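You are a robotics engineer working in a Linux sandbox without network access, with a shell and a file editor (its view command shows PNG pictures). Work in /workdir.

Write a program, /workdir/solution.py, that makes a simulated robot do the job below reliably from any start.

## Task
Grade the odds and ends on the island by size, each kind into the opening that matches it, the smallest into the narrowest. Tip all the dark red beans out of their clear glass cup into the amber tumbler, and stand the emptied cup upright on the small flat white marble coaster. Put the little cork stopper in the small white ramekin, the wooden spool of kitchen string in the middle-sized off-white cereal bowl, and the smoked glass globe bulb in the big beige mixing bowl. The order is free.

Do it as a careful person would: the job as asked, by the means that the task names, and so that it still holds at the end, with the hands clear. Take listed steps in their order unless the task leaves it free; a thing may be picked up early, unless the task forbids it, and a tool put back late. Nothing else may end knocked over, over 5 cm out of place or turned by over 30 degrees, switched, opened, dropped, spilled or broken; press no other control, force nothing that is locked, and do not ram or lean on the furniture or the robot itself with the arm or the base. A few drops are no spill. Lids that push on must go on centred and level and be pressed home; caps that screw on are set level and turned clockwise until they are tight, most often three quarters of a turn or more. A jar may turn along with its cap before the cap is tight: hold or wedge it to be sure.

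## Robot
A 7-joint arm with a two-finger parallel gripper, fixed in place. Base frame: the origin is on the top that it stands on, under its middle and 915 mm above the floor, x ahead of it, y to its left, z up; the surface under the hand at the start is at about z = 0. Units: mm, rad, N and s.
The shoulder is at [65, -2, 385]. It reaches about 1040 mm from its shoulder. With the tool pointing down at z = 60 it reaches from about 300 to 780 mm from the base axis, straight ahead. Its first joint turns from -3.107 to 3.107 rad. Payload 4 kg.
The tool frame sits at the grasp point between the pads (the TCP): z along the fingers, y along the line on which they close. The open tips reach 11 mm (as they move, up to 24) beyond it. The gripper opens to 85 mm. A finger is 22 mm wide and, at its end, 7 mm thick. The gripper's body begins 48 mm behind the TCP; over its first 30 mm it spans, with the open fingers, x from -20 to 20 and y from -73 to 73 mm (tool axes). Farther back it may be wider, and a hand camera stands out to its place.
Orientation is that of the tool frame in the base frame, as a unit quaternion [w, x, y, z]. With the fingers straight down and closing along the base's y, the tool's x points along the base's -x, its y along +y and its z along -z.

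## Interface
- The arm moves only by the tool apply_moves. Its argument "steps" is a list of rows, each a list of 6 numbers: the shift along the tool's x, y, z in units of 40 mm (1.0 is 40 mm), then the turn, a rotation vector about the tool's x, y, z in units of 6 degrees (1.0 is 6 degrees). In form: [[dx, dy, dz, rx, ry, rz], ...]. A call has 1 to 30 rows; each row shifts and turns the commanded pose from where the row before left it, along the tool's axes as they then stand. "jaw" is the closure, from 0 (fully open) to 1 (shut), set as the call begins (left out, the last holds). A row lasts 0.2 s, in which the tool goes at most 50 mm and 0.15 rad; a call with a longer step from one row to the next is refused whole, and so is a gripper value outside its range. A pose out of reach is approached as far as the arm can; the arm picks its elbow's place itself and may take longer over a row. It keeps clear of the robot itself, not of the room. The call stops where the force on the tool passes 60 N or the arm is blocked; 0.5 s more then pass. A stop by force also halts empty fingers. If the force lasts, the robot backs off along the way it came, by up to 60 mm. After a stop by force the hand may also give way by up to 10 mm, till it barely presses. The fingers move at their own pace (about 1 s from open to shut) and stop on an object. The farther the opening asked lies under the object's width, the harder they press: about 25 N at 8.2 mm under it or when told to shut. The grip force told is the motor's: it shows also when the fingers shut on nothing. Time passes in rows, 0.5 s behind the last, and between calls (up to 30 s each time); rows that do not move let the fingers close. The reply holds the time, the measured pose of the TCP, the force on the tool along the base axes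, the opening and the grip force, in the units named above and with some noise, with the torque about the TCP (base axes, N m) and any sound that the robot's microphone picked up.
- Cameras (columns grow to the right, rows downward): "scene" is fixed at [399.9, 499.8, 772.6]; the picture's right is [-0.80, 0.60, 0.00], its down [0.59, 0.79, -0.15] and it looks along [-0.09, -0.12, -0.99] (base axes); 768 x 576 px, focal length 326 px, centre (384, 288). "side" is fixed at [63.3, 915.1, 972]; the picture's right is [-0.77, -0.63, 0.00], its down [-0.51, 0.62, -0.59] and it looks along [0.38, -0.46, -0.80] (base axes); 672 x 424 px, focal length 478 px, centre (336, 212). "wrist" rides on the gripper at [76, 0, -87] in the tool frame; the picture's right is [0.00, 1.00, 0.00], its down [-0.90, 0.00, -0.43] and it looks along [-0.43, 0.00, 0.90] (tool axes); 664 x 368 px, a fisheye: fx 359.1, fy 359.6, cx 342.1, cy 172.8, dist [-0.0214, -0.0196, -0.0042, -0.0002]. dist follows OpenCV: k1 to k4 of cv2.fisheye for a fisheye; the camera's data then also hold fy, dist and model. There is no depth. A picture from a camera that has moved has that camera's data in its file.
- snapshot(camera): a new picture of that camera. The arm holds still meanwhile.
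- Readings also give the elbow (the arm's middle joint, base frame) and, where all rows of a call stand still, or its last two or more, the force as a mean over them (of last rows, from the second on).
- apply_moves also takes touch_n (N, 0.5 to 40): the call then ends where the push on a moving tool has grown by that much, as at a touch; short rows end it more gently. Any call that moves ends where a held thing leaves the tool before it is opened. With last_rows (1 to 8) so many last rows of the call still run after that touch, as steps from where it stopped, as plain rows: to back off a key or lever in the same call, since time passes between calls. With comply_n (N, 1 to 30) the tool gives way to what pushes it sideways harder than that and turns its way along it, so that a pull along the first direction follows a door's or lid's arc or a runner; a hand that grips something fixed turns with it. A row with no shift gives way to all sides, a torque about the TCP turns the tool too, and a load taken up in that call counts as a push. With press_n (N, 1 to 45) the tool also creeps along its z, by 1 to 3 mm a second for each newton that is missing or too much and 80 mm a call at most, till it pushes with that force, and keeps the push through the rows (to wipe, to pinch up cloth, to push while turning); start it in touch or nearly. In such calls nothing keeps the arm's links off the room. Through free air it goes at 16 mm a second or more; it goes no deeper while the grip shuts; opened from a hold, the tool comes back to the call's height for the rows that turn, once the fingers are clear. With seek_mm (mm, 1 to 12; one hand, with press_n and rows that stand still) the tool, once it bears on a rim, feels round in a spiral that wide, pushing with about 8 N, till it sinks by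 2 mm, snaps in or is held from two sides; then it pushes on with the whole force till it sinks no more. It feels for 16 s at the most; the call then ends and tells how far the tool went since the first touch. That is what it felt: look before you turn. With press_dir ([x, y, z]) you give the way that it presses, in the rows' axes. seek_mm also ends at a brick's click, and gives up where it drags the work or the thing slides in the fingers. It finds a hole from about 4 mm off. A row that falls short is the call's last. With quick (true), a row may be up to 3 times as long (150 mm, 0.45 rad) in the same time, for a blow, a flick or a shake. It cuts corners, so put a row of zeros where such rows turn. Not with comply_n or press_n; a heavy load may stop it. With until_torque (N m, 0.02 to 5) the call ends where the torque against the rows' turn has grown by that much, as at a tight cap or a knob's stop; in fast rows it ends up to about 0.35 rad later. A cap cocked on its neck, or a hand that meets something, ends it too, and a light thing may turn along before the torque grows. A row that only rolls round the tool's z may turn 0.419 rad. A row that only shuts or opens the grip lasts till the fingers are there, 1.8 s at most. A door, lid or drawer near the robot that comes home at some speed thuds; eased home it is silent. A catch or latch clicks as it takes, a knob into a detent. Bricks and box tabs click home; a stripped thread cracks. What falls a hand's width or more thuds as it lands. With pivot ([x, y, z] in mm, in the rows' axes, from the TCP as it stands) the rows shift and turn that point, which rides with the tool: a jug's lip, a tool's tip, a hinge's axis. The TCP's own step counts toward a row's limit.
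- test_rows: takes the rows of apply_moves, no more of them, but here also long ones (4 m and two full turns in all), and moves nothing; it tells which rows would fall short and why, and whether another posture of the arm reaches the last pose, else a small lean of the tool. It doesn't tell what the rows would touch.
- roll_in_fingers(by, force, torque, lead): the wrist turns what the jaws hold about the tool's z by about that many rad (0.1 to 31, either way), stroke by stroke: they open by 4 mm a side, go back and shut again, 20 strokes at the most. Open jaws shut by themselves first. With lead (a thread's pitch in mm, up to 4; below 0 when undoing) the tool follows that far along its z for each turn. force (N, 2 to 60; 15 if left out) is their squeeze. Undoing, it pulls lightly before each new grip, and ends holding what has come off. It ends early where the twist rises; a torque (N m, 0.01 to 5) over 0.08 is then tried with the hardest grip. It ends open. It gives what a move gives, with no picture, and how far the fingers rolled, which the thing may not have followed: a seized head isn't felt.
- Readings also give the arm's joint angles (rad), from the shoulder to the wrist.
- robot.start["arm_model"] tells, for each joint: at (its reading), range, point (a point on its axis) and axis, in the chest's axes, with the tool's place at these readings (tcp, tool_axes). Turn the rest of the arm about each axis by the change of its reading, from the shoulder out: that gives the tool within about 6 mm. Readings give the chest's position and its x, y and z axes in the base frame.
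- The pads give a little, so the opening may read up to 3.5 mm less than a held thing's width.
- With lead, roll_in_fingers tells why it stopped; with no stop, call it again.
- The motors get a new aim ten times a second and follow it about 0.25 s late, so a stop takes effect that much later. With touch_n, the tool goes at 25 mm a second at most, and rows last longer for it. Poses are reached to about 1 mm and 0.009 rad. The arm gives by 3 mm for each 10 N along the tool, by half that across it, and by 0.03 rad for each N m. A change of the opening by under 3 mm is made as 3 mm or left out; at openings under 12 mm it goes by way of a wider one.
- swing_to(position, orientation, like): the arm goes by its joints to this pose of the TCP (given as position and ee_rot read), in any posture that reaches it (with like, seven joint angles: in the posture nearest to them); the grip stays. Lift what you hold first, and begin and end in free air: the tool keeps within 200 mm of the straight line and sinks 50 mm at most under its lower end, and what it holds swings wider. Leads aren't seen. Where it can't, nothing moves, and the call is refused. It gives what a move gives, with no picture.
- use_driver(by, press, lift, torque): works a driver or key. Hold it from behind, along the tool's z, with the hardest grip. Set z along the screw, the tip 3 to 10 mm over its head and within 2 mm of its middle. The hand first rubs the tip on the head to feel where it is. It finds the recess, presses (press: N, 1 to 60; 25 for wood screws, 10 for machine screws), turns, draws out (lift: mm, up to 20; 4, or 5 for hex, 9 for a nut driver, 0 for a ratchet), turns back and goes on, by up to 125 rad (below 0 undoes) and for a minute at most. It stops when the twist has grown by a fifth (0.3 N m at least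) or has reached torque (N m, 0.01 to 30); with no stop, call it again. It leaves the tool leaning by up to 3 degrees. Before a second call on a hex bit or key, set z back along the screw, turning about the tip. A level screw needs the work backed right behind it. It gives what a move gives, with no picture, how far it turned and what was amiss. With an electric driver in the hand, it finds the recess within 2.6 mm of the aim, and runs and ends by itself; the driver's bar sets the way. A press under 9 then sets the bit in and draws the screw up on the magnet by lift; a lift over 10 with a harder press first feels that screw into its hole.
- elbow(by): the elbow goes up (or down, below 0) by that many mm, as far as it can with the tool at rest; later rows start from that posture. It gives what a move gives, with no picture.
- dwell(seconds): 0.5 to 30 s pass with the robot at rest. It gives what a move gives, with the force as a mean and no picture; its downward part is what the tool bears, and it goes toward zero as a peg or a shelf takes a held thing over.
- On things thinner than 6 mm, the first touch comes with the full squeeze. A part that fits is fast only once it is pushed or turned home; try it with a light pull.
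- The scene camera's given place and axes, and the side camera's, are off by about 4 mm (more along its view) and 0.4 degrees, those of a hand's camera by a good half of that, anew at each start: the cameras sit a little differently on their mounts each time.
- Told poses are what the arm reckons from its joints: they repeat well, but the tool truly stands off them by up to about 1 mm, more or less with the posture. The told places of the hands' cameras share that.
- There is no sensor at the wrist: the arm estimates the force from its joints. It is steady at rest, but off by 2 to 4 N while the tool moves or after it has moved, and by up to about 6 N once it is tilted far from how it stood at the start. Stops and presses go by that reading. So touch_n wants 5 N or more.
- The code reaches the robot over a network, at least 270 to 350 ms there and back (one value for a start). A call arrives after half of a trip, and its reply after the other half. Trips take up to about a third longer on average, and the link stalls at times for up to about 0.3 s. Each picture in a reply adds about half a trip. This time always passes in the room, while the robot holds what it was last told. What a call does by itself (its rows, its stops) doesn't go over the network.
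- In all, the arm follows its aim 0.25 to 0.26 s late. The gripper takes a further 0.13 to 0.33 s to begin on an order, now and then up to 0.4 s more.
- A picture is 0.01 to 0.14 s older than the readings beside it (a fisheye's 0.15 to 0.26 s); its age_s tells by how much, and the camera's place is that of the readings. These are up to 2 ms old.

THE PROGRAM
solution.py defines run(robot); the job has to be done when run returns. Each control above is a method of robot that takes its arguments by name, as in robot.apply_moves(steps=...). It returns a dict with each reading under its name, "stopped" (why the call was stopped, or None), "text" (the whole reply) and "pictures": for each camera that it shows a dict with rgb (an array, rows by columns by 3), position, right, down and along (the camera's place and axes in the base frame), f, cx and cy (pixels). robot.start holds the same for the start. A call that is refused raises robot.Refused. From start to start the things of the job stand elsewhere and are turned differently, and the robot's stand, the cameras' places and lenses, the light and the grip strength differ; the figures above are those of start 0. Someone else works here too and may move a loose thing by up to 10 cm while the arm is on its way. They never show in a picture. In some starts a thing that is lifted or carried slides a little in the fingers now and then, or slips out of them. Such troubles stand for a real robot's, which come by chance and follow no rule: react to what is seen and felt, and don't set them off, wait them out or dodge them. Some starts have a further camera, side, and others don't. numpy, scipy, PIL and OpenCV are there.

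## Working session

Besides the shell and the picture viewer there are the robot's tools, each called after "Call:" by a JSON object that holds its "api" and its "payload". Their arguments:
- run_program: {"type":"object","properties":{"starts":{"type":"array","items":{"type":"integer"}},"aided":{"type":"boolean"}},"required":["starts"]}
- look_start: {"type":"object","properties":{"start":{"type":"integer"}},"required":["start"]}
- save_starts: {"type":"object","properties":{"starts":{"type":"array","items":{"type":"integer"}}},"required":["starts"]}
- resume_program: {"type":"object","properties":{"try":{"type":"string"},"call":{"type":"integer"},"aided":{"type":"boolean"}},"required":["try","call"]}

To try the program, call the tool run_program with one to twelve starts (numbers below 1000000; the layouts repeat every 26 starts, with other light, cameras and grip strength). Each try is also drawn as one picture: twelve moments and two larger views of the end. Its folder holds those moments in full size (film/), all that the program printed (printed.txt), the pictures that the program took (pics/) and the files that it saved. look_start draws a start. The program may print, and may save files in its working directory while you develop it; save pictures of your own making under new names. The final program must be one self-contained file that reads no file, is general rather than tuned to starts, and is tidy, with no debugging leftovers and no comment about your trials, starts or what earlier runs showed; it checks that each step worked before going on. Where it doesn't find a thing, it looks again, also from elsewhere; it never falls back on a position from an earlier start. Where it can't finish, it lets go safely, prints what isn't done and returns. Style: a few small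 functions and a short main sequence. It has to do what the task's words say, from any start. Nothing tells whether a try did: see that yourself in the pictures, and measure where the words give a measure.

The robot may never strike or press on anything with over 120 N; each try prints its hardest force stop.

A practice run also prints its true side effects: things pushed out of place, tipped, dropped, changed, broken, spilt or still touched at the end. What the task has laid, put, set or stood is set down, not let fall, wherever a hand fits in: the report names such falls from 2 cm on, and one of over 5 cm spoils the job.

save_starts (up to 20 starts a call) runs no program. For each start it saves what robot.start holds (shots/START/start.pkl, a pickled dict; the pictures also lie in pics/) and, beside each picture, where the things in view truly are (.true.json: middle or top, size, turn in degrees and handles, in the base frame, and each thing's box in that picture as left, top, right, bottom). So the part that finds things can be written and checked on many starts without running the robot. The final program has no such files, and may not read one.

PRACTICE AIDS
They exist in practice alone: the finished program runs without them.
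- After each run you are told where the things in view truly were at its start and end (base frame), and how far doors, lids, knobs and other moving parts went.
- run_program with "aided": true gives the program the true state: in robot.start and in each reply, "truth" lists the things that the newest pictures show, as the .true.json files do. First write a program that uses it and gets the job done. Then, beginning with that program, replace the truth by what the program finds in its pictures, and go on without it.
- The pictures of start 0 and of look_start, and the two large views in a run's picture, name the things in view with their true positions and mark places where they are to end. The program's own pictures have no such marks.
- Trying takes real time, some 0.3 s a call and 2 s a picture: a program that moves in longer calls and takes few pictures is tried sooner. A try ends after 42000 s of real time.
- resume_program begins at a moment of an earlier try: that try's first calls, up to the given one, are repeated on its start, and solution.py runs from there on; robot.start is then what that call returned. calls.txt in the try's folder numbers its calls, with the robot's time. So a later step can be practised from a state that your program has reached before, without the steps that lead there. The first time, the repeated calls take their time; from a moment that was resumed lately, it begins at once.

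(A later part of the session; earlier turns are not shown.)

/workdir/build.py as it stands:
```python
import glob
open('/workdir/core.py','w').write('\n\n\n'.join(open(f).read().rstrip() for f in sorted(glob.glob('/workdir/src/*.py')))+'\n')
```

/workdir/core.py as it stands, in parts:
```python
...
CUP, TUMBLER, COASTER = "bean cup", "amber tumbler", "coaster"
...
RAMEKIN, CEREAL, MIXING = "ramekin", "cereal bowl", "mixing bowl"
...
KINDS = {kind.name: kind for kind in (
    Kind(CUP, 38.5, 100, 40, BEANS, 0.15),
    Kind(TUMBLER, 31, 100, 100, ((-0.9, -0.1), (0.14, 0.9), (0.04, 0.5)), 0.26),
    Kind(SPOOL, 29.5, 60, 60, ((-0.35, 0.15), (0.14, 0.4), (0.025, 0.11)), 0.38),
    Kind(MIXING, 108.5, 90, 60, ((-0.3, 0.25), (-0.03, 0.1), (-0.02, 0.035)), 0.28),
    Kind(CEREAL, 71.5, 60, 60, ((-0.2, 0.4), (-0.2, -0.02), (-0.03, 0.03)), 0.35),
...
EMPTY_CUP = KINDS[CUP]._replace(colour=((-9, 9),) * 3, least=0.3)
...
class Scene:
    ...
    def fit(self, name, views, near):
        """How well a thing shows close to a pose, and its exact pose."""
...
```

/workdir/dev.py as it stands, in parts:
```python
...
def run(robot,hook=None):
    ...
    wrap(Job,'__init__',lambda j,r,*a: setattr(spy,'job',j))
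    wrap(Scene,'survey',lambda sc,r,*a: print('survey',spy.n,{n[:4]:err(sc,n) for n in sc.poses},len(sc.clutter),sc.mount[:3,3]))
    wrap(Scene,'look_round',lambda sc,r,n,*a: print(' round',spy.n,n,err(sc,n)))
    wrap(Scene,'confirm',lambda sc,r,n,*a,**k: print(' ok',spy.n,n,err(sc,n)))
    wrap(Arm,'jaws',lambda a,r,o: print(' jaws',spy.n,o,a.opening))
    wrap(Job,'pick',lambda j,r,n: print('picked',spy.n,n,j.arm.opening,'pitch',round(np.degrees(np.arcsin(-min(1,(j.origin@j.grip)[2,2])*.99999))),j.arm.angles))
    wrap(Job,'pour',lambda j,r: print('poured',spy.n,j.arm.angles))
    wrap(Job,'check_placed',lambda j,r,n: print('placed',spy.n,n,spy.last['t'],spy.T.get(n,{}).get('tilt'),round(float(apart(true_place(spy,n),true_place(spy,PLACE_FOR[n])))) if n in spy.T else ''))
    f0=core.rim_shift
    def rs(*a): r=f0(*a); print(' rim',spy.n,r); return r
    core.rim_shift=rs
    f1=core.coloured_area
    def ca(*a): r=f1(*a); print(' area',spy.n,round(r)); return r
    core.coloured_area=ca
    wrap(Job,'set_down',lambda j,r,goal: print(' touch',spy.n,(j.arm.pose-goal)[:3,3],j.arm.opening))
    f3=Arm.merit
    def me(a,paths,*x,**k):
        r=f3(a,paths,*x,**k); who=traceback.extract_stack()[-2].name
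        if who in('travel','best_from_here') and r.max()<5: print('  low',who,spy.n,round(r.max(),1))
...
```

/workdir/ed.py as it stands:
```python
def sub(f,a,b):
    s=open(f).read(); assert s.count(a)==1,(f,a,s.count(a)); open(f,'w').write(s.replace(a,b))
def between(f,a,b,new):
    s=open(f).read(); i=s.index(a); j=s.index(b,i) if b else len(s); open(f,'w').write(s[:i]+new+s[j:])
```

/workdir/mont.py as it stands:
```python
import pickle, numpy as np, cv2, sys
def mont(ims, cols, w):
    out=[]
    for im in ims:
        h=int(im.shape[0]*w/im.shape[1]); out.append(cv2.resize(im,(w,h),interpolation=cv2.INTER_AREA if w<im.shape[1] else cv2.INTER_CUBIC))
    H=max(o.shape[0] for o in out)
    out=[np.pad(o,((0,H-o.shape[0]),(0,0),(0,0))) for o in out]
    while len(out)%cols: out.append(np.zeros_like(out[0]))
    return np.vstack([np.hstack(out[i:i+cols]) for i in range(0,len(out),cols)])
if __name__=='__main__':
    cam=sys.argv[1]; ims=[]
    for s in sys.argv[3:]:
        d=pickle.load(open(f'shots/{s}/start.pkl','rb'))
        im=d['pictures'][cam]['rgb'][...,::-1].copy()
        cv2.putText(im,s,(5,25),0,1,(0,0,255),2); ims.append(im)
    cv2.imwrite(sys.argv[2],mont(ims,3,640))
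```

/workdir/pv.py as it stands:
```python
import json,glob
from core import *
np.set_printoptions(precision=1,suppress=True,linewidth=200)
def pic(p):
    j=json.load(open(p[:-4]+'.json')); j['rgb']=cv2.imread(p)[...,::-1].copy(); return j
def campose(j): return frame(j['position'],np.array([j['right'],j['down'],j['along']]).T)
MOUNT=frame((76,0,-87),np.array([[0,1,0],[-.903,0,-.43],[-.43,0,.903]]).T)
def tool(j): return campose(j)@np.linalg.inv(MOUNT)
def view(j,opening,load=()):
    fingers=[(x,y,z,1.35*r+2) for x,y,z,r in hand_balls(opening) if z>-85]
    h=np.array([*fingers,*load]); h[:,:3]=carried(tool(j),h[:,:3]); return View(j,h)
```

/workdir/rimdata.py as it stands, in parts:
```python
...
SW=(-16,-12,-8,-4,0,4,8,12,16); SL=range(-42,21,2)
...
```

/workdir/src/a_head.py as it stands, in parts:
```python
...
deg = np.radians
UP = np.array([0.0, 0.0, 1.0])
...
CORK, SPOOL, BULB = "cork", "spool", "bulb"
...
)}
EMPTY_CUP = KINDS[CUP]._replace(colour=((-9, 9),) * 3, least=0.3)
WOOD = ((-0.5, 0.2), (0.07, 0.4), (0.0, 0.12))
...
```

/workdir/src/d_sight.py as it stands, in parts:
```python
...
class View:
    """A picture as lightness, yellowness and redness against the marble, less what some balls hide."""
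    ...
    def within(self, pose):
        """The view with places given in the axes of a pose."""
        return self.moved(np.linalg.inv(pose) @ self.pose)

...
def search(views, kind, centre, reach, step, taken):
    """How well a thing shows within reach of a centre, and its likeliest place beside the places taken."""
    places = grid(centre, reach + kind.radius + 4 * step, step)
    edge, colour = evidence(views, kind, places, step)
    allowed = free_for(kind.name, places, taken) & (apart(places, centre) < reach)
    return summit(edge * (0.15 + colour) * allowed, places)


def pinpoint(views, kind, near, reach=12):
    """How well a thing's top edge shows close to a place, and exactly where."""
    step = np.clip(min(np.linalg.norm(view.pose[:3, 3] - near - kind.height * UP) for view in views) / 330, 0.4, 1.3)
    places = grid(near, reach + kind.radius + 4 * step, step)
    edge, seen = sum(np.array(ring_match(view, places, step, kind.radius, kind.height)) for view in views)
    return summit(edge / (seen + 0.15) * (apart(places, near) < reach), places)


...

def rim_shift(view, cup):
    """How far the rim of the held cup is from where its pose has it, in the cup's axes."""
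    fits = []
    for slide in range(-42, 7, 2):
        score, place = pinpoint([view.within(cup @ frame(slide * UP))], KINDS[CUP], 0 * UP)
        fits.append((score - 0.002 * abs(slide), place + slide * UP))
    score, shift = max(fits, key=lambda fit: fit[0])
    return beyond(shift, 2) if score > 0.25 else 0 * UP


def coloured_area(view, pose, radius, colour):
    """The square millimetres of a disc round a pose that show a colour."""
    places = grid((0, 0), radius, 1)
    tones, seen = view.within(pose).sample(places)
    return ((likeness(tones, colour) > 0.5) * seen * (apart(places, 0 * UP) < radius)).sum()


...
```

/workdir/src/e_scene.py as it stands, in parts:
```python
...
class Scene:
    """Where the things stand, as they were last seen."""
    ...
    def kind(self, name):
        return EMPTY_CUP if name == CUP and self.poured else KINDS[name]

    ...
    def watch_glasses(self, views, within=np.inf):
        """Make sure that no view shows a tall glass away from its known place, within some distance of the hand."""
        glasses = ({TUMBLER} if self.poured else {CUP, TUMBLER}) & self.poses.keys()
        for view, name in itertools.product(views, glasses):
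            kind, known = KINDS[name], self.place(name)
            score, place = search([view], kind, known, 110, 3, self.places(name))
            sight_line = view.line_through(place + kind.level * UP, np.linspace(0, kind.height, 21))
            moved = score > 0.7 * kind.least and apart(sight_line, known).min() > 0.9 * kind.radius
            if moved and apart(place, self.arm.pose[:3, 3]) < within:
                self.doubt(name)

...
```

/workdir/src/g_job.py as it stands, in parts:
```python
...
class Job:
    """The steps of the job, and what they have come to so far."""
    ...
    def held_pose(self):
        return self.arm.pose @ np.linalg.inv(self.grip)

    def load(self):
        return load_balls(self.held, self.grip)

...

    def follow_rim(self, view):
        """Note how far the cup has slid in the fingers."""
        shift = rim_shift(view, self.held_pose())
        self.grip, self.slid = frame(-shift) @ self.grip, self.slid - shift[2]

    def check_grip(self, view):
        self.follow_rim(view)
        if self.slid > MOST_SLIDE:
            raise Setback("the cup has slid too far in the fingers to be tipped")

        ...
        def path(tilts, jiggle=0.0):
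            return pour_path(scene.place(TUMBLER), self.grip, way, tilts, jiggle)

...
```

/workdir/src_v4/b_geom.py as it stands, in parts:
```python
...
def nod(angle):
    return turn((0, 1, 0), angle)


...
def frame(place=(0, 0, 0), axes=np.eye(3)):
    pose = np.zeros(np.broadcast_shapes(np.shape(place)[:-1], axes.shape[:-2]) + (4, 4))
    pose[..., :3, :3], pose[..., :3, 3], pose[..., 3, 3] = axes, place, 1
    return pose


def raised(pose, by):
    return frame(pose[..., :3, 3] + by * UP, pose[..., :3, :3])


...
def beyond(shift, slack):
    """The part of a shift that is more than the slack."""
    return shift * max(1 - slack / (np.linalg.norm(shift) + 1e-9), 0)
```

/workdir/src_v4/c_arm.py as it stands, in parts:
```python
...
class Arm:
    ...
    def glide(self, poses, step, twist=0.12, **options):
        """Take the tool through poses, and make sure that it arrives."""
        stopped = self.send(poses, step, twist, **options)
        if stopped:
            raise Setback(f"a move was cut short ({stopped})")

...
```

```bash
cd /workdir && python build.py && cat > rim2.py <<'EOF'
from rimdata import *
R=pickle.load(open('rimdata.pkl','rb'))
sw,sl=np.meshgrid(SW,SL,indexing='ij')
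def est(tab,mask,pen):
    s=np.where(mask,tab[...,0]-.002*abs(sl)-pen*abs(sw),-9); i=np.unravel_index(s.argmax(),s.shape)
    return (s[i],sw[i],tab[i][1:]+sl[i]*UP) if s[i]>.25 else (s[i],0,0*UP)
E=[]
for run,who,g,cup,t,tab in R:
    a=est(tab,(sw==0)&(sl<7),0); b=est(tab,sw%4==0,float(sys.argv[1]))
    e=[]
    if t:
        true=(np.linalg.inv(cup)@np.r_[t['centre'],1])[:3]
        for _,w,sh in(a,b): e.append(np.linalg.norm((frame(100*UP+beyond(sh,2),nod(deg(w)))@frame(-50*UP))[:3,3]-true))
        E.append(e)
    if b[1] or np.linalg.norm(a[2]-b[2])>3 or e and max(e)>6:
        print(run[:3],run[9:],who[:8],g[0],'old',round(a[0],2),a[2].round(),'new',round(b[0],2),b[1],b[2].round(),*(['true',(true-50*UP).round(),t['tilt']-round(np.degrees(np.arccos(min(1,cup[2,2]))))] if t else []))
print(np.mean(E,0),np.max(E,0),len(E),len(R))
EOF
python rim2.py 0.008
```

```text
025 121 42 take_ 30 old 0.25 [0. 0. 0.] new 0.32 0 [3. 1. 8.] true [ 3. -1.  2.] 0
027 104 96 take_ 35 old 0.31 [ 7. -1. -2.] new 0.31 4 [ 8. -1.  0.] true [ 5.  1. -1.] 0
027 122 98 take_ 30 old 0.29 [ 8. -1. -6.] new 0.29 0 [ 8. -1. -6.] true [ 3. -1.  0.] 0
027 128 111 take 42 old 0.56 [ 2. -0. -4.] new 0.56 0 [ 2. -0. -4.] true [10. -1. -1.] -7
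027 128 113 take 42 old 0.56 [ 2. -0. -4.] new 0.56 0 [ 2. -0. -4.] true [ 9. -1. -2.] -7
027 128 115 take 42 old 0.49 [ 3. -1.  4.] new 0.49 0 [ 3. -1.  4.] true [33. -2. 10.] -30
027 128 128 put1 42 old 0.5 [3. 1. 4.] new 0.5 0 [3. 1. 4.] true [39. -0. 15.] 47
027 128 130 put1 42 old 0.51 [3. 1. 4.] new 0.51 0 [3. 1. 4.] true [40. -1. 15.] 47
027 128 135 take 42 old 0.39 [7. 1. 6.] new 0.39 -4 [12.  0. -4.] true [36. -1. 10.] -25
027 128 137 take 42 old 0.42 [8. 1. 4.] new 0.44 -4 [12.  1. -4.] true [37. -1. 10.] -25
027 128 139 take 42 old 0.38 [7. 1. 6.] new 0.39 -4 [3. 1. 8.] true [37. -1. 11.] -27
027 128 152 put1 42 old 0.44 [9. 1. 6.] new 0.46 0 [ 7.  1. 10.] true [42. -0. 14.] 45
027 128 154 put1 42 old 0.48 [9. 1. 4.] new 0.5 0 [10.  1.  8.] true [41.  0. 15.] 45
027 128 159 take 42 old 0.41 [8. 1. 6.] new 0.41 0 [ 7.  1. 10.] true [42. -0. 15.] -29
027 128 173 take 42 old 0.42 [11.  1.  6.] new 0.43 -4 [9. 2. 6.] true [40.  1. 12.] -25
027 128 175 take 42 old 0.41 [11.  2.  6.] new 0.44 -4 [9. 1. 6.] true [40.  1. 12.] -25
027 128 177 take 42 old 0.2 [0. 0. 0.] new 0.3 0 [11.  1. 18.] true [45.  1. 16.] -28
028 125 127 take 30 old 0.3 [ 5. -1.  4.] new 0.32 -4 [4. 0. 2.] true [6. 1. 2.] -4
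028 125 140 put1 30 old 0.49 [ 4. -1.  4.] new 0.5 -4 [ 0. -1.  4.] true [ 6. -0.  2.] 3
028 142 110 take 20 old 0.22 [0. 0. 0.] new 0.29 -4 [-2.  4.  4.] true [ 4.  0. -0.] 0
028 142 116 take 20 old 0.29 [2. 4. 4.] new 0.3 -4 [-3.  4.  4.] true [3. 1. 0.] 0
028 142 141 take 20 old 0.2 [0. 0. 0.] new 0.2 0 [0. 0. 0.] true [6. 0. 2.] -3
028 142 158 put1 20 old 0.22 [0. 0. 0.] new 0.33 -12 [-6.  5.  4.] true [5. 2. 2.] 8
028 142 160 put1 20 old 0.37 [7. 4. 0.] new 0.43 -4 [-3.  4.  2.] true [ 6.  1. -2.] 5
028 154 97 put10 50 old 0.58 [ 1.  0. -8.] new 0.58 0 [ 1.  0. -8.] true [1. 2. 1.] -1
028 154 110 put1 50 old 0.58 [ 1.  0. -8.] new 0.58 0 [ 1.  0. -8.] true [ 1.  2. -0.] -1
028 154 112 put1 50 old 0.58 [ 1.  0. -8.] new 0.58 0 [ 1.  0. -8.] true [2. 2. 0.] -1
029 168 342 put1 20 old 0.38 [-0.  0.  6.] new 0.47 0 [-4.  1.  8.] true [2. 1. 6.] 0
029 176 99 take_ 30 old 0.24 [0. 0. 0.] new 0.27 0 [ 9. -5. 16.] true [  0.  -1. -33.] -1
029 176 114 put1 30 old 0.43 [ -2.   2. -30.] new 0.43 0 [ -2.   2. -30.] true [ -1.  -2. -34.] 0
030 165 110 take 30 old 0.36 [  7.   1. -40.] new 0.39 -8 [  3.   1. -40.] true [ 10.  -3. -34.] -9
030 165 187 put1 25 old 0.44 [ 3.  1. -6.] new 0.47 -4 [-0.  1. -6.] true [ 4. -3. -5.] 5
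030 165 189 put1 25 old 0.42 [ 2.  1. -6.] new 0.46 -4 [-0.  1. -6.] true [ 4. -2. -5.] 5
030 165 195 take 25 old 0.23 [0. 0. 0.] new 0.23 0 [0. 0. 0.] true [ 4. -2. -9.] -1
030 165 198 take 25 old 0.26 [ 1.  1. -8.] new 0.28 -4 [-2.  1. -8.] true [ 4. -2. -9.] -2
030 165 211 put1 25 old 0.41 [ 2.  1. -6.] new 0.46 -4 [ 1.  1. -6.] true [ 7. -3. -5.] 9
030 165 213 put1 25 old 0.4 [ 2.  1. -6.] new 0.43 -8 [-2.  1. -6.] true [ 7. -2. -5.] 9
030 170 144 take 30 old 0.29 [2. 4. 0.] new 0.29 0 [2. 4. 0.] true [ 6. -1.  2.] -1
033 171 96 take_ 30 old 0.37 [5. 2. 2.] new 0.39 -4 [2. 2. 2.] true [ 1. -0.  1.] 0
033 174 149 take 30 old 0.27 [ 9. -4. -2.] new 0.27 0 [ 9. -4. -2.] true [1. 1. 1.] 0
033 174 162 put1 30 old 0.23 [0. 0. 0.] new 0.35 -8 [-0.  1. 10.] true [7. 0. 9.] 6
033 174 164 put1 30 old 0.25 [2. 3. 6.] new 0.39 -8 [-0.  1. 10.] true [7. 1. 8.] 6
033 179 279 put1 25 old 0.21 [0. 0. 0.] new 0.28 0 [-4.  0. 14.] true [ 4. -0. 11.] 3
033 179 281 put1 25 old 0.17 [0. 0. 0.] new 0.31 -4 [-5.  0. 14.] true [ 4.  1. 10.] 2
033 182 145 take 35 old 0.36 [5. 1. 2.] new 0.37 -4 [4. 1. 0.] true [ 6. -0. -0.] 0
037 1015 143 20 old 0.36 [-3.  1.  2.] new 0.37 -4 [-4.  1.  2.]
037 1018 181 30 old 0.37 [6. 1. 2.] new 0.47 -4 [4. 1. 2.]
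037 1020 136 30 old 0.36 [1. 1. 6.] new 0.42 0 [-2.  0.  8.]
037 1020 140 30 old 0.41 [1. 2. 6.] new 0.46 0 [-2.  1.  8.]
037 1020 185 30 old 0.35 [1. 0. 6.] new 0.41 0 [-2.  1.  8.]
037 1020 188 30 old 0.31 [ 2. -0.  6.] new 0.4 0 [-2.  0.  8.]
037 1020 207 30 old 0.39 [ 0. -1.  6.] new 0.48 0 [-2.  1.  8.]
037 1024 123 30 old 0.34 [2. 2. 2.] new 0.35 -4 [0. 3. 0.]
038 1027 155 30 old 0.29 [-1. -2.  4.] new 0.29 4 [ 4. -2.  4.]
038 1028 145 20 old 0.38 [2. 1. 6.] new 0.4 -4 [2. 1. 4.]
039 20417 145 30 old 0.42 [ 4.  0. -2.] new 0.42 -4 [ 1.  0. -2.]
039 218884 145 30 old 0.25 [0. 0. 0.] new 0.42 -4 [ 3. -1. 14.]
039 31552 144 15 old 0.39 [ 6. -0. -2.] new 0.48 -4 [ 1.  0. -2.]
039 58219 142 20 old 0.21 [0. 0. 0.] new 0.39 -8 [1. 1. 6.]
[6.2 5.9] [48.1 48. ] 158 272
```

```bash
cd /workdir && python - <<'EOF'
from ed import *
between('src/d_sight.py','def rim_shift(','def coloured_area(','''def cup_slip(view, cup, swivels):
    """How the held cup has slid from a pose and swivelled between the pads, as its rim shows it."""
    rim, fits = frame(KINDS[CUP].height * UP), []
    for slide, swivel in itertools.product(range(-42, 15, 2), swivels):
        tilt = rim @ frame(axes=nod(deg(swivel))) @ np.linalg.inv(rim)
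        score, place = pinpoint([view.within(cup @ frame(slide * UP) @ tilt)], KINDS[CUP], 0 * UP)
        fits.append((score - 0.002 * abs(slide) - 0.006 * abs(swivel), frame(beyond(place + slide * UP, 2)) @ tilt))
    score, slip = max(fits, key=lambda fit: fit[0])
    return slip if score > 0.25 else np.eye(4)


''')
between('src/g_job.py','    def follow_rim(','    def check_grip(','''    def follow_rim(self, view, swivels=(0,)):
        """Note how the cup has moved in the fingers."""
        slip = cup_slip(view, self.held_pose(), swivels)
        self.grip, self.slid = np.linalg.inv(slip) @ self.grip, self.slid - slip[2, 3]

''')
sub('src/g_job.py','''            self.follow_rim(view)
            if self.scene.poured''','''            self.follow_rim(view, swivels=range(-12, 5, 4))
            if self.scene.poured''')
sub('dev.py',"""    f0=core.rim_shift
    def rs(*a): r=f0(*a); print(' rim',spy.n,r); return r
    core.rim_shift=rs""","""    f0=core.cup_slip
    def rs(*a): r=f0(*a); print(' rim',spy.n,r[:3,3],round(np.degrees(r[0,2]))); return r
    core.cup_slip=rs""")
EOF
python build.py && cp core.py solution.py && awk 'length>120' solution.py && python -c "import solution" && (python -m pyflakes solution.py 2>&1 | head -3)
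OMP_NUM_THREADS=2 python - <<'EOF'
from pv import *
d='runs/039_start58219/pics/'
ps=[p for p in sorted(glob.glob(d+'*.png')) if len(p.split('/')[-1].split('_')[0])==3 and 150<int(p.split('/')[-1][:3])<183]
vs=[view(pic(p),85) if 'wrist' in p else View(pic(p)) for p in ps]; print(len(vs))
taken={TUMBLER:(494,150,0),RAMEKIN:(595,93,0),CEREAL:(392,9,0),MIXING:(336,276,0)}
print(search(vs,EMPTY_CUP,np.array([560,300,0.]),620,3,{k:np.array(v,float) for k,v in taken.items()}))
print(pinpoint([v for v in vs if v.on_hand],KINDS[COASTER],np.array([747,431,0.]),14))
EOF
```

```text
python3.13: No module named pyflakes
15
(0.33704859873863374, array([760.8, 443.5,   0. ]))
(0.6820569038391113, array([746.6, 433.1,   0. ]))
```

Call:
{"api": "run_program", "payload": {"starts": [63771,58219,218884]}}

```text
start 63771: the program ran to its end; ended at 422 s after 193 calls; force stops 0; side effects: none; picture: runs/040_start63771/film.png
truly, at the start (base frame, mm): bean cup middle [571.0, 291.0, 50.0], turned -126.0 degrees; amber tumbler middle [792.0, 171.0, 50.0], turned -138.0 degrees; marble coaster middle [878.0, 465.0, 4.0], turned -78.0 degrees; cork stopper middle [770.0, 236.0, 17.0], turned 144.0 degrees; ramekin middle [642.0, 129.0, 20.0], turned 160.0 degrees; kitchen string spool middle [466.0, 480.0, 30.0], turned -9.0 degrees; cereal bowl middle [464.0, 38.0, 30.0], turned -38.0 degrees; smoked globe bulb middle [358.0, 590.0, 44.0], turned -41.0 degrees; mixing bowl middle [349.0, 243.0, 45.0], turned -50.0 degrees
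truly, at the end (base frame, mm): bean cup middle [877.0, 464.0, 58.0], turned -176.0 degrees; amber tumbler middle [792.0, 171.0, 50.0], turned -138.0 degrees; marble coaster middle [878.0, 465.0, 4.0], turned -78.0 degrees; cork stopper middle [643.0, 130.0, 24.0], turned -163.0 degrees; ramekin middle [642.0, 129.0, 20.0], turned 160.0 degrees; kitchen string spool middle [464.0, 38.0, 37.0], turned -53.0 degrees; cereal bowl middle [464.0, 38.0, 30.0], turned -38.0 degrees; smoked globe bulb middle [364.0, 240.0, 51.0], turned 42.0 degrees; mixing bowl middle [349.0, 243.0, 45.0], turned -50.0 degrees
truly, parts that move: baking cabinet right drawer slides from 0 (shut) to 460 (open) mm: 0 at the start, 0 to 0 on the way, 0 at the end
cork: the bean cup is not where it was

start 58219: the program ran to its end; ended at 435 s after 185 calls; force stops 0; side effects: none; picture: runs/040_start58219/film.png
truly, at the start (base frame, mm): bean cup middle [746.0, 570.0, 50.0], turned -138.0 degrees; amber tumbler middle [494.0, 150.0, 50.0], turned -143.0 degrees; marble coaster middle [747.0, 431.0, 4.0], turned 36.0 degrees; cork stopper middle [513.0, 295.0, 17.0], turned -32.0 degrees; ramekin middle [595.0, 93.0, 20.0], turned 153.0 degrees; kitchen string spool middle [542.0, 430.0, 30.0], turned 176.0 degrees; cereal bowl middle [392.0, 9.0, 30.0], turned -148.0 degrees; smoked globe bulb middle [339.0, 623.0, 44.0], turned -40.0 degrees; mixing bowl middle [336.0, 276.0, 45.0], turned -50.0 degrees
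truly, at the end (base frame, mm): bean cup middle [749.0, 431.0, 58.0], turned -167.0 degrees; amber tumbler middle [494.0, 150.0, 50.0], turned -143.0 degrees; marble coaster middle [747.0, 431.0, 4.0], turned 36.0 degrees; cork stopper middle [595.0, 93.0, 24.0], turned -55.0 degrees; ramekin middle [595.0, 93.0, 20.0], turned 153.0 degrees; kitchen string spool middle [392.0, 9.0, 37.0], turned 123.0 degrees; cereal bowl middle [392.0, 9.0, 30.0], turned -148.0 degrees; smoked globe bulb middle [352.0, 278.0, 51.0], turned 44.0 degrees; mixing bowl middle [336.0, 276.0, 45.0], turned -50.0 degrees
truly, parts that move: baking cabinet right drawer slides from 0 (shut) to 460 (open) mm: 0 at the start, 0 to 0 on the way, 0 at the end
bean cup: there are still beans in the cup

start 218884: the program ran to its end; ended at 341 s after 160 calls; force stops 0; side effects: none; picture: runs/040_start218884/film.png
truly, at the start (base frame, mm): bean cup middle [622.0, 412.0, 50.0], turned 127.0 degrees; amber tumbler middle [723.0, 230.0, 50.0], turned 113.0 degrees; marble coaster middle [722.0, 484.0, 4.0], turned -33.0 degrees; cork stopper middle [479.0, 397.0, 17.0], turned 103.0 degrees; ramekin middle [519.0, 214.0, 20.0], turned -138.0 degrees; kitchen string spool middle [339.0, 467.0, 30.0], turned 56.0 degrees; cereal bowl middle [391.0, -2.0, 30.0], turned -48.0 degrees; smoked globe bulb middle [296.0, 610.0, 44.0], turned -38.0 degrees; mixing bowl middle [300.0, 262.0, 45.0], turned -48.0 degrees
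truly, at the end (base frame, mm): bean cup middle [720.0, 484.0, 58.0], turned 155.0 degrees; amber tumbler middle [723.0, 230.0, 50.0], turned 113.0 degrees; marble coaster middle [722.0, 484.0, 4.0], turned -33.0 degrees; cork stopper middle [519.0, 214.0, 24.0], turned 85.0 degrees; ramekin middle [519.0, 214.0, 20.0], turned -138.0 degrees; kitchen string spool middle [390.0, -3.0, 37.0], turned -8.0 degrees; cereal bowl middle [391.0, -2.0, 30.0], turned -48.0 degrees; smoked globe bulb middle [315.0, 268.0, 51.0], turned 50.0 degrees; mixing bowl middle [300.0, 262.0, 45.0], turned -48.0 degrees
truly, parts that move: baking cabinet right drawer slides from 0 (shut) to 460 (open) mm: 0 at the start, 0 to 0 on the way, 0 at the end
```

```bash
cd /workdir && OMP_NUM_THREADS=2 python - <<'EOF'
from pv import *
import types
from mont import mont
j=pic('runs/039_start63771/pics/091_wrist.png')
sc=Scene(types.SimpleNamespace(pose=tool(j)))
sc.poses={n:frame(p) for n,p in {TUMBLER:(792,171,0),CUP:(571,291,0),CORK:(770,236,0),RAMEKIN:(642,129,0)}.items()}
try: sc.watch_glasses([view(j,52)]); print('missed')
except Setback as e: print('caught:',e)
d='runs/039_start58219/pics/'
ps=[p for p in sorted(glob.glob(d+'*.png')) if len(p.split('/')[-1].split('_')[0])==3 and 150<int(p.split('/')[-1][:3])<183]
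vs=[view(pic(p),85) if 'wrist' in p else View(pic(p)) for p in ps]
taken={k:np.array(v,float) for k,v in {TUMBLER:(494,150,0),RAMEKIN:(595,93,0),CEREAL:(392,9,0),MIXING:(336,276,0)}.items()}
for h in(100,104,108,112): print(h,search(vs,EMPTY_CUP._replace(height=h),np.array([560,300,0.]),620,3,taken),search(vs,EMPTY_CUP._replace(height=h),np.array([560,300,0.]),620,3,taken|{COASTER:np.array([747,431,0.])})[0])
L=[]
for p in sorted(glob.glob('runs/040_start63771/pics/*scene.png'))[8:16]:
    im=cv2.imread(p); h,w=im.shape[:2]; im=im[int(h*.3):int(h*.62),int(w*.2):int(w*.56)].copy(); cv2.putText(im,p[-13:-10],(5,15),0,0.5,(0,0,255),1); L.append(im)
cv2.imwrite('v/a.png',mont(L,4,320))
EOF
```

```text
caught: the amber tumbler is not where it was
100 (0.33704859873863374, array([760.8, 443.5,   0. ])) 0.28070078682030236
104 (0.39402846186600515, array([758.8, 441.5,   0. ])) 0.2839810260437999
108 (0.4492824012797389, array([757. , 439.3,   0. ])) 0.2869332944732701
112 (0.44248845696859845, array([754.4, 437.5,   0. ])) 0.29025837883074224
```

View /workdir/v/a.png

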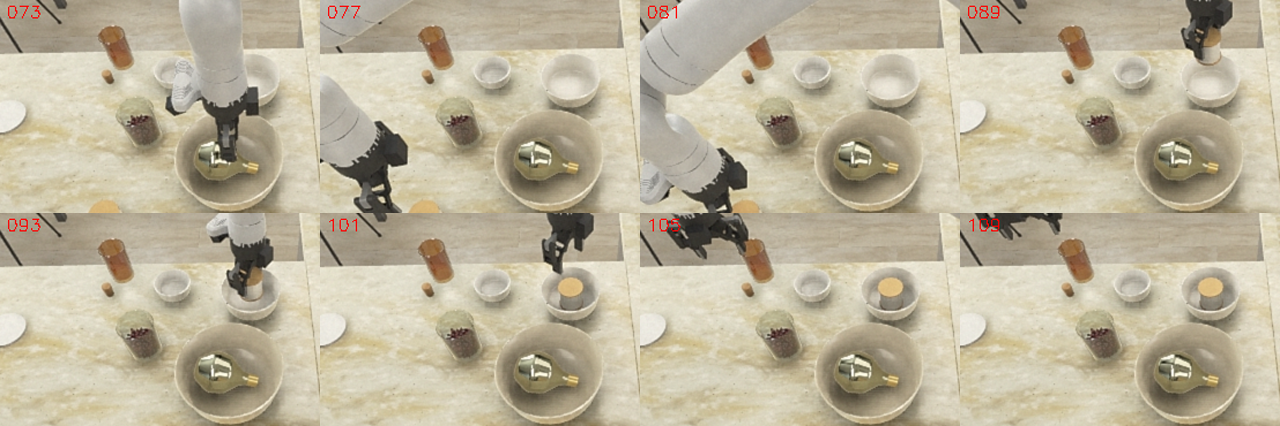

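```bash
cd /workdir && python - <<'EOF'
from ed import *
sub('src/e_scene.py','> 0.9 * kind.radius','> kind.radius')
sub('src/a_head.py','EMPTY_CUP = KINDS[CUP]._replace(colour=((-9, 9),) * 3, least=0.3)','EMPTY_CUP = KINDS[CUP]._replace(height=104, colour=((-9, 9),) * 3, least=0.3)  # on the top or on the coaster')
EOF
python build.py; cat > solution.py <<'EOF'
import sys
sys.path.insert(0,'/workdir')
import dev
from dev import *
def hook(spy):
    f=Job.set_down; done=[]
    def sd(j,goal):
        if j.held==CUP and j.scene.poured and not done:
            done.append(1); goal=frame((13,-13,0))@goal; j.arm.glide(raised(goal,30),10)
        f(j,goal)
    Job.set_down=sd
def run(robot): dev.run(robot,hook)
EOF
```

```text
(no output)
```

Call:
{"api": "run_program", "payload": {"starts": [3001,3016], "aided": true}}

```text
start 3001: the program ran to its end; ended at 524 s after 259 calls; force stops 0; side effects: none; picture: runs/041_start3001/film.png
truly, at the start (base frame, mm): bean cup middle [660.0, 111.0, 50.0], turned 95.0 degrees; amber tumbler middle [630.0, -169.0, 50.0], turned 79.0 degrees; marble coaster middle [863.0, -251.0, 4.0], turned -70.0 degrees; cork stopper middle [523.0, -101.0, 17.0], turned 8.0 degrees; ramekin middle [496.0, -326.0, 20.0], turned 50.0 degrees; kitchen string spool middle [686.0, -55.0, 30.0], turned -160.0 degrees; cereal bowl middle [317.0, -324.0, 30.0], turned -174.0 degrees; smoked globe bulb middle [585.0, 236.0, 44.0], turned -76.0 degrees; mixing bowl middle [377.0, -41.0, 45.0], turned -86.0 degrees
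truly, at the end (base frame, mm): bean cup middle [863.0, -252.0, 58.0], turned 46.0 degrees; amber tumbler middle [630.0, -169.0, 50.0], turned 79.0 degrees; marble coaster middle [863.0, -251.0, 4.0], turned -70.0 degrees; cork stopper middle [497.0, -327.0, 24.0], turned -28.0 degrees; ramekin middle [496.0, -326.0, 20.0], turned 50.0 degrees; kitchen string spool middle [315.0, -324.0, 37.0], turned -129.0 degrees; cereal bowl middle [317.0, -324.0, 30.0], turned -174.0 degrees; smoked globe bulb middle [378.0, -56.0, 51.0], turned 0.0 degrees; mixing bowl middle [377.0, -41.0, 45.0], turned -86.0 degrees
truly, parts that move: baking cabinet right drawer slides from 0 (shut) to 460 (open) mm: 0 at the start, 0 to 0 on the way, 0 at the end

start 3016: the program ran to its end; ended at 524 s after 261 calls; force stops 0; side effects: none; picture: runs/041_start3016/film.png
truly, at the start (base frame, mm): bean cup middle [564.0, 460.0, 50.0], turned 105.0 degrees; amber tumbler middle [653.0, 524.0, 50.0], turned 32.0 degrees; marble coaster middle [736.0, 665.0, 4.0], turned 172.0 degrees; cork stopper middle [692.0, 386.0, 17.0], turned 163.0 degrees; ramekin middle [642.0, 240.0, 20.0], turned -39.0 degrees; kitchen string spool middle [521.0, 313.0, 30.0], turned 18.0 degrees; cereal bowl middle [483.0, 61.0, 30.0], turned 140.0 degrees; smoked globe bulb middle [261.0, 648.0, 44.0], turned -32.0 degrees; mixing bowl middle [326.0, 230.0, 45.0], turned -117.0 degrees; slotted wooden block middle [70.0, 352.0, 85.0], turned -42.0 degrees
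truly, at the end (base frame, mm): bean cup middle [735.0, 665.0, 58.0], turned 122.0 degrees; amber tumbler middle [653.0, 524.0, 50.0], turned 32.0 degrees; marble coaster middle [736.0, 665.0, 4.0], turned 172.0 degrees; cork stopper middle [641.0, 239.0, 24.0], turned 96.0 degrees; ramekin middle [642.0, 240.0, 20.0], turned -39.0 degrees; kitchen string spool middle [483.0, 60.0, 37.0], turned -9.0 degrees; cereal bowl middle [483.0, 61.0, 30.0], turned 140.0 degrees; smoked globe bulb middle [346.0, 231.0, 53.0], turned 33.0 degrees; mixing bowl middle [326.0, 230.0, 45.0], turned -117.0 degrees
truly, parts that move: baking cabinet right drawer slides from 0 (shut) to 460 (open) mm: 0 at the start, 0 to 0 on the way, 0 at the end
```

```bash
cd /workdir && cp core.py solution.py; for d in runs/041*; do echo $d; grep -v "^ " $d/log.txt | cut -c1-150; grep " rim" $d/log.txt | tr '\n' ';'; done
```

```text
runs/041_start3001
survey 26 {'bean': 3, 'ambe': 2, 'spoo': 1, 'mixi': 2, 'cere': 1, 'rame': 1, 'coas': 1, 'bulb': 0, 'cork': 1} 233 [ 1.7  2.7 -1.2]
picked 47 bulb 74.8 pitch 75 [ 0.7  0.8  0.3  1.6 -0.3  0.5 -1.6]
placed 56 bulb 120.5 21 24
spool: the spool is not where it was
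survey 94 {'bean': 2, 'ambe': 1, 'spoo': 1, 'mixi': 2, 'cere': 0, 'rame': 0, 'coas': 1, 'cork': 0} 214 [ 2.4  2.  -0.9]
picked 107 spool 58.4 pitch 90 [ 0.1  0.9  0.2  1.3 -0.1  1.  -1.3]
placed 120 spool 233.4 0 2
picked 133 cork 23.9 pitch 90 [-0.3  0.7 -0.2  1.7  0.1  0.7  0. ]
placed 146 cork 270.6 0 1
picked 160 bean cup 74.3 pitch 30 [-0.5  1.  -0.4  1.7 -1.4  0.7  2.6]
poured 178 [-0.8  0.8 -0.4  2.1 -2.   0.5  2. ]
bean cup: the cup stands over the coaster's edge
survey 222 {'ambe': 1, 'mixi': 2, 'cere': 2, 'rame': 2, 'coas': 1, 'bean': 2} 215 [ 2.4  2.  -0.9]
picked 235 bean cup 74.8 pitch 30 [-0.7  1.2 -0.6  1.2  1.3 -0.1 -0.6]
placed 249 bean cup 506.9 0 1
elbow 404 []
STRAYS [(110, -173, 78)] side -65 [-0.  2.  1.]
end 523.5 1564
 rim 161 [-0.9 -0.4  0.8] 0; rim 164 [0. 0. 0.] 0; rim 167 [0. 0. 0.] 0; rim 186 [0. 0. 0.] 0; rim 244 [-0.1 -0.1  0. ] 0;runs/041_start3016
survey 26 {'bean': 4, 'ambe': 2, 'spoo': 2, 'mixi': 2, 'cere': 2, 'rame': 2, 'coas': 3, 'bulb': 7, 'cork': 2} 238 [0.1 0.2 0.9]
picked 49 bulb 73.5 pitch 75 [ 1.5  1.   0.4  1.2 -0.3  0.8 -1.8]
placed 58 bulb 122.6 29 36
picked 71 spool 57.6 pitch 90 [ 0.6  0.8 -0.1  1.4  0.1  0.9 -0. ]
placed 84 spool 159.0 0 1
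cork: the cork is not where it was
survey 122 {'bean': 4, 'ambe': 2, 'mixi': 2, 'cere': 2, 'rame': 2, 'coas': 3, 'cork': 3} 222 [ 0.4 -1.4  0.7]
picked 135 cork 23.9 pitch 80 [ 0.5  1.3 -0.3  0.3  0.2  1.4  1.1]
placed 148 cork 273.5 0 1
picked 162 bean cup 74.9 pitch 35 [ 1.3  1.   0.5  1.8 -1.1 -0.4  0.2]
poured 181 [ 0.8  1.  -0.3  1.2 -2.1 -0.4  1. ]
bean cup: the cup stands over the coaster's edge
survey 225 {'ambe': 2, 'mixi': 2, 'cere': 2, 'rame': 3, 'coas': 2, 'bean': 4} 237 [ 0.4 -1.4  0.7]
picked 239 bean cup 77.5 pitch 35 [ 1.   1.3  0.5  0.7 -0.4  0.3 -0.2]
placed 253 bean cup 510.4 0 1
elbow 371 []
STRAYS [] side -52 [-0.  2.  3.]
end 523.4 1577
 rim 163 [ 2.7 -1.5  1.2] 0; rim 167 [ 3.1 -0.5 -2.7] 0; rim 170 [-0.6  0.4  2.1] 0; rim 189 [-0.4 -0.2  0.5] 0; rim 248 [-0.  -0.8  0. ] 0;
```

```bash
cd /workdir && diff core.py solution.py && awk 'length>120' solution.py; grep -c "" solution.py; grep -n "truth\|open(" solution.py
```

```text
1261
```

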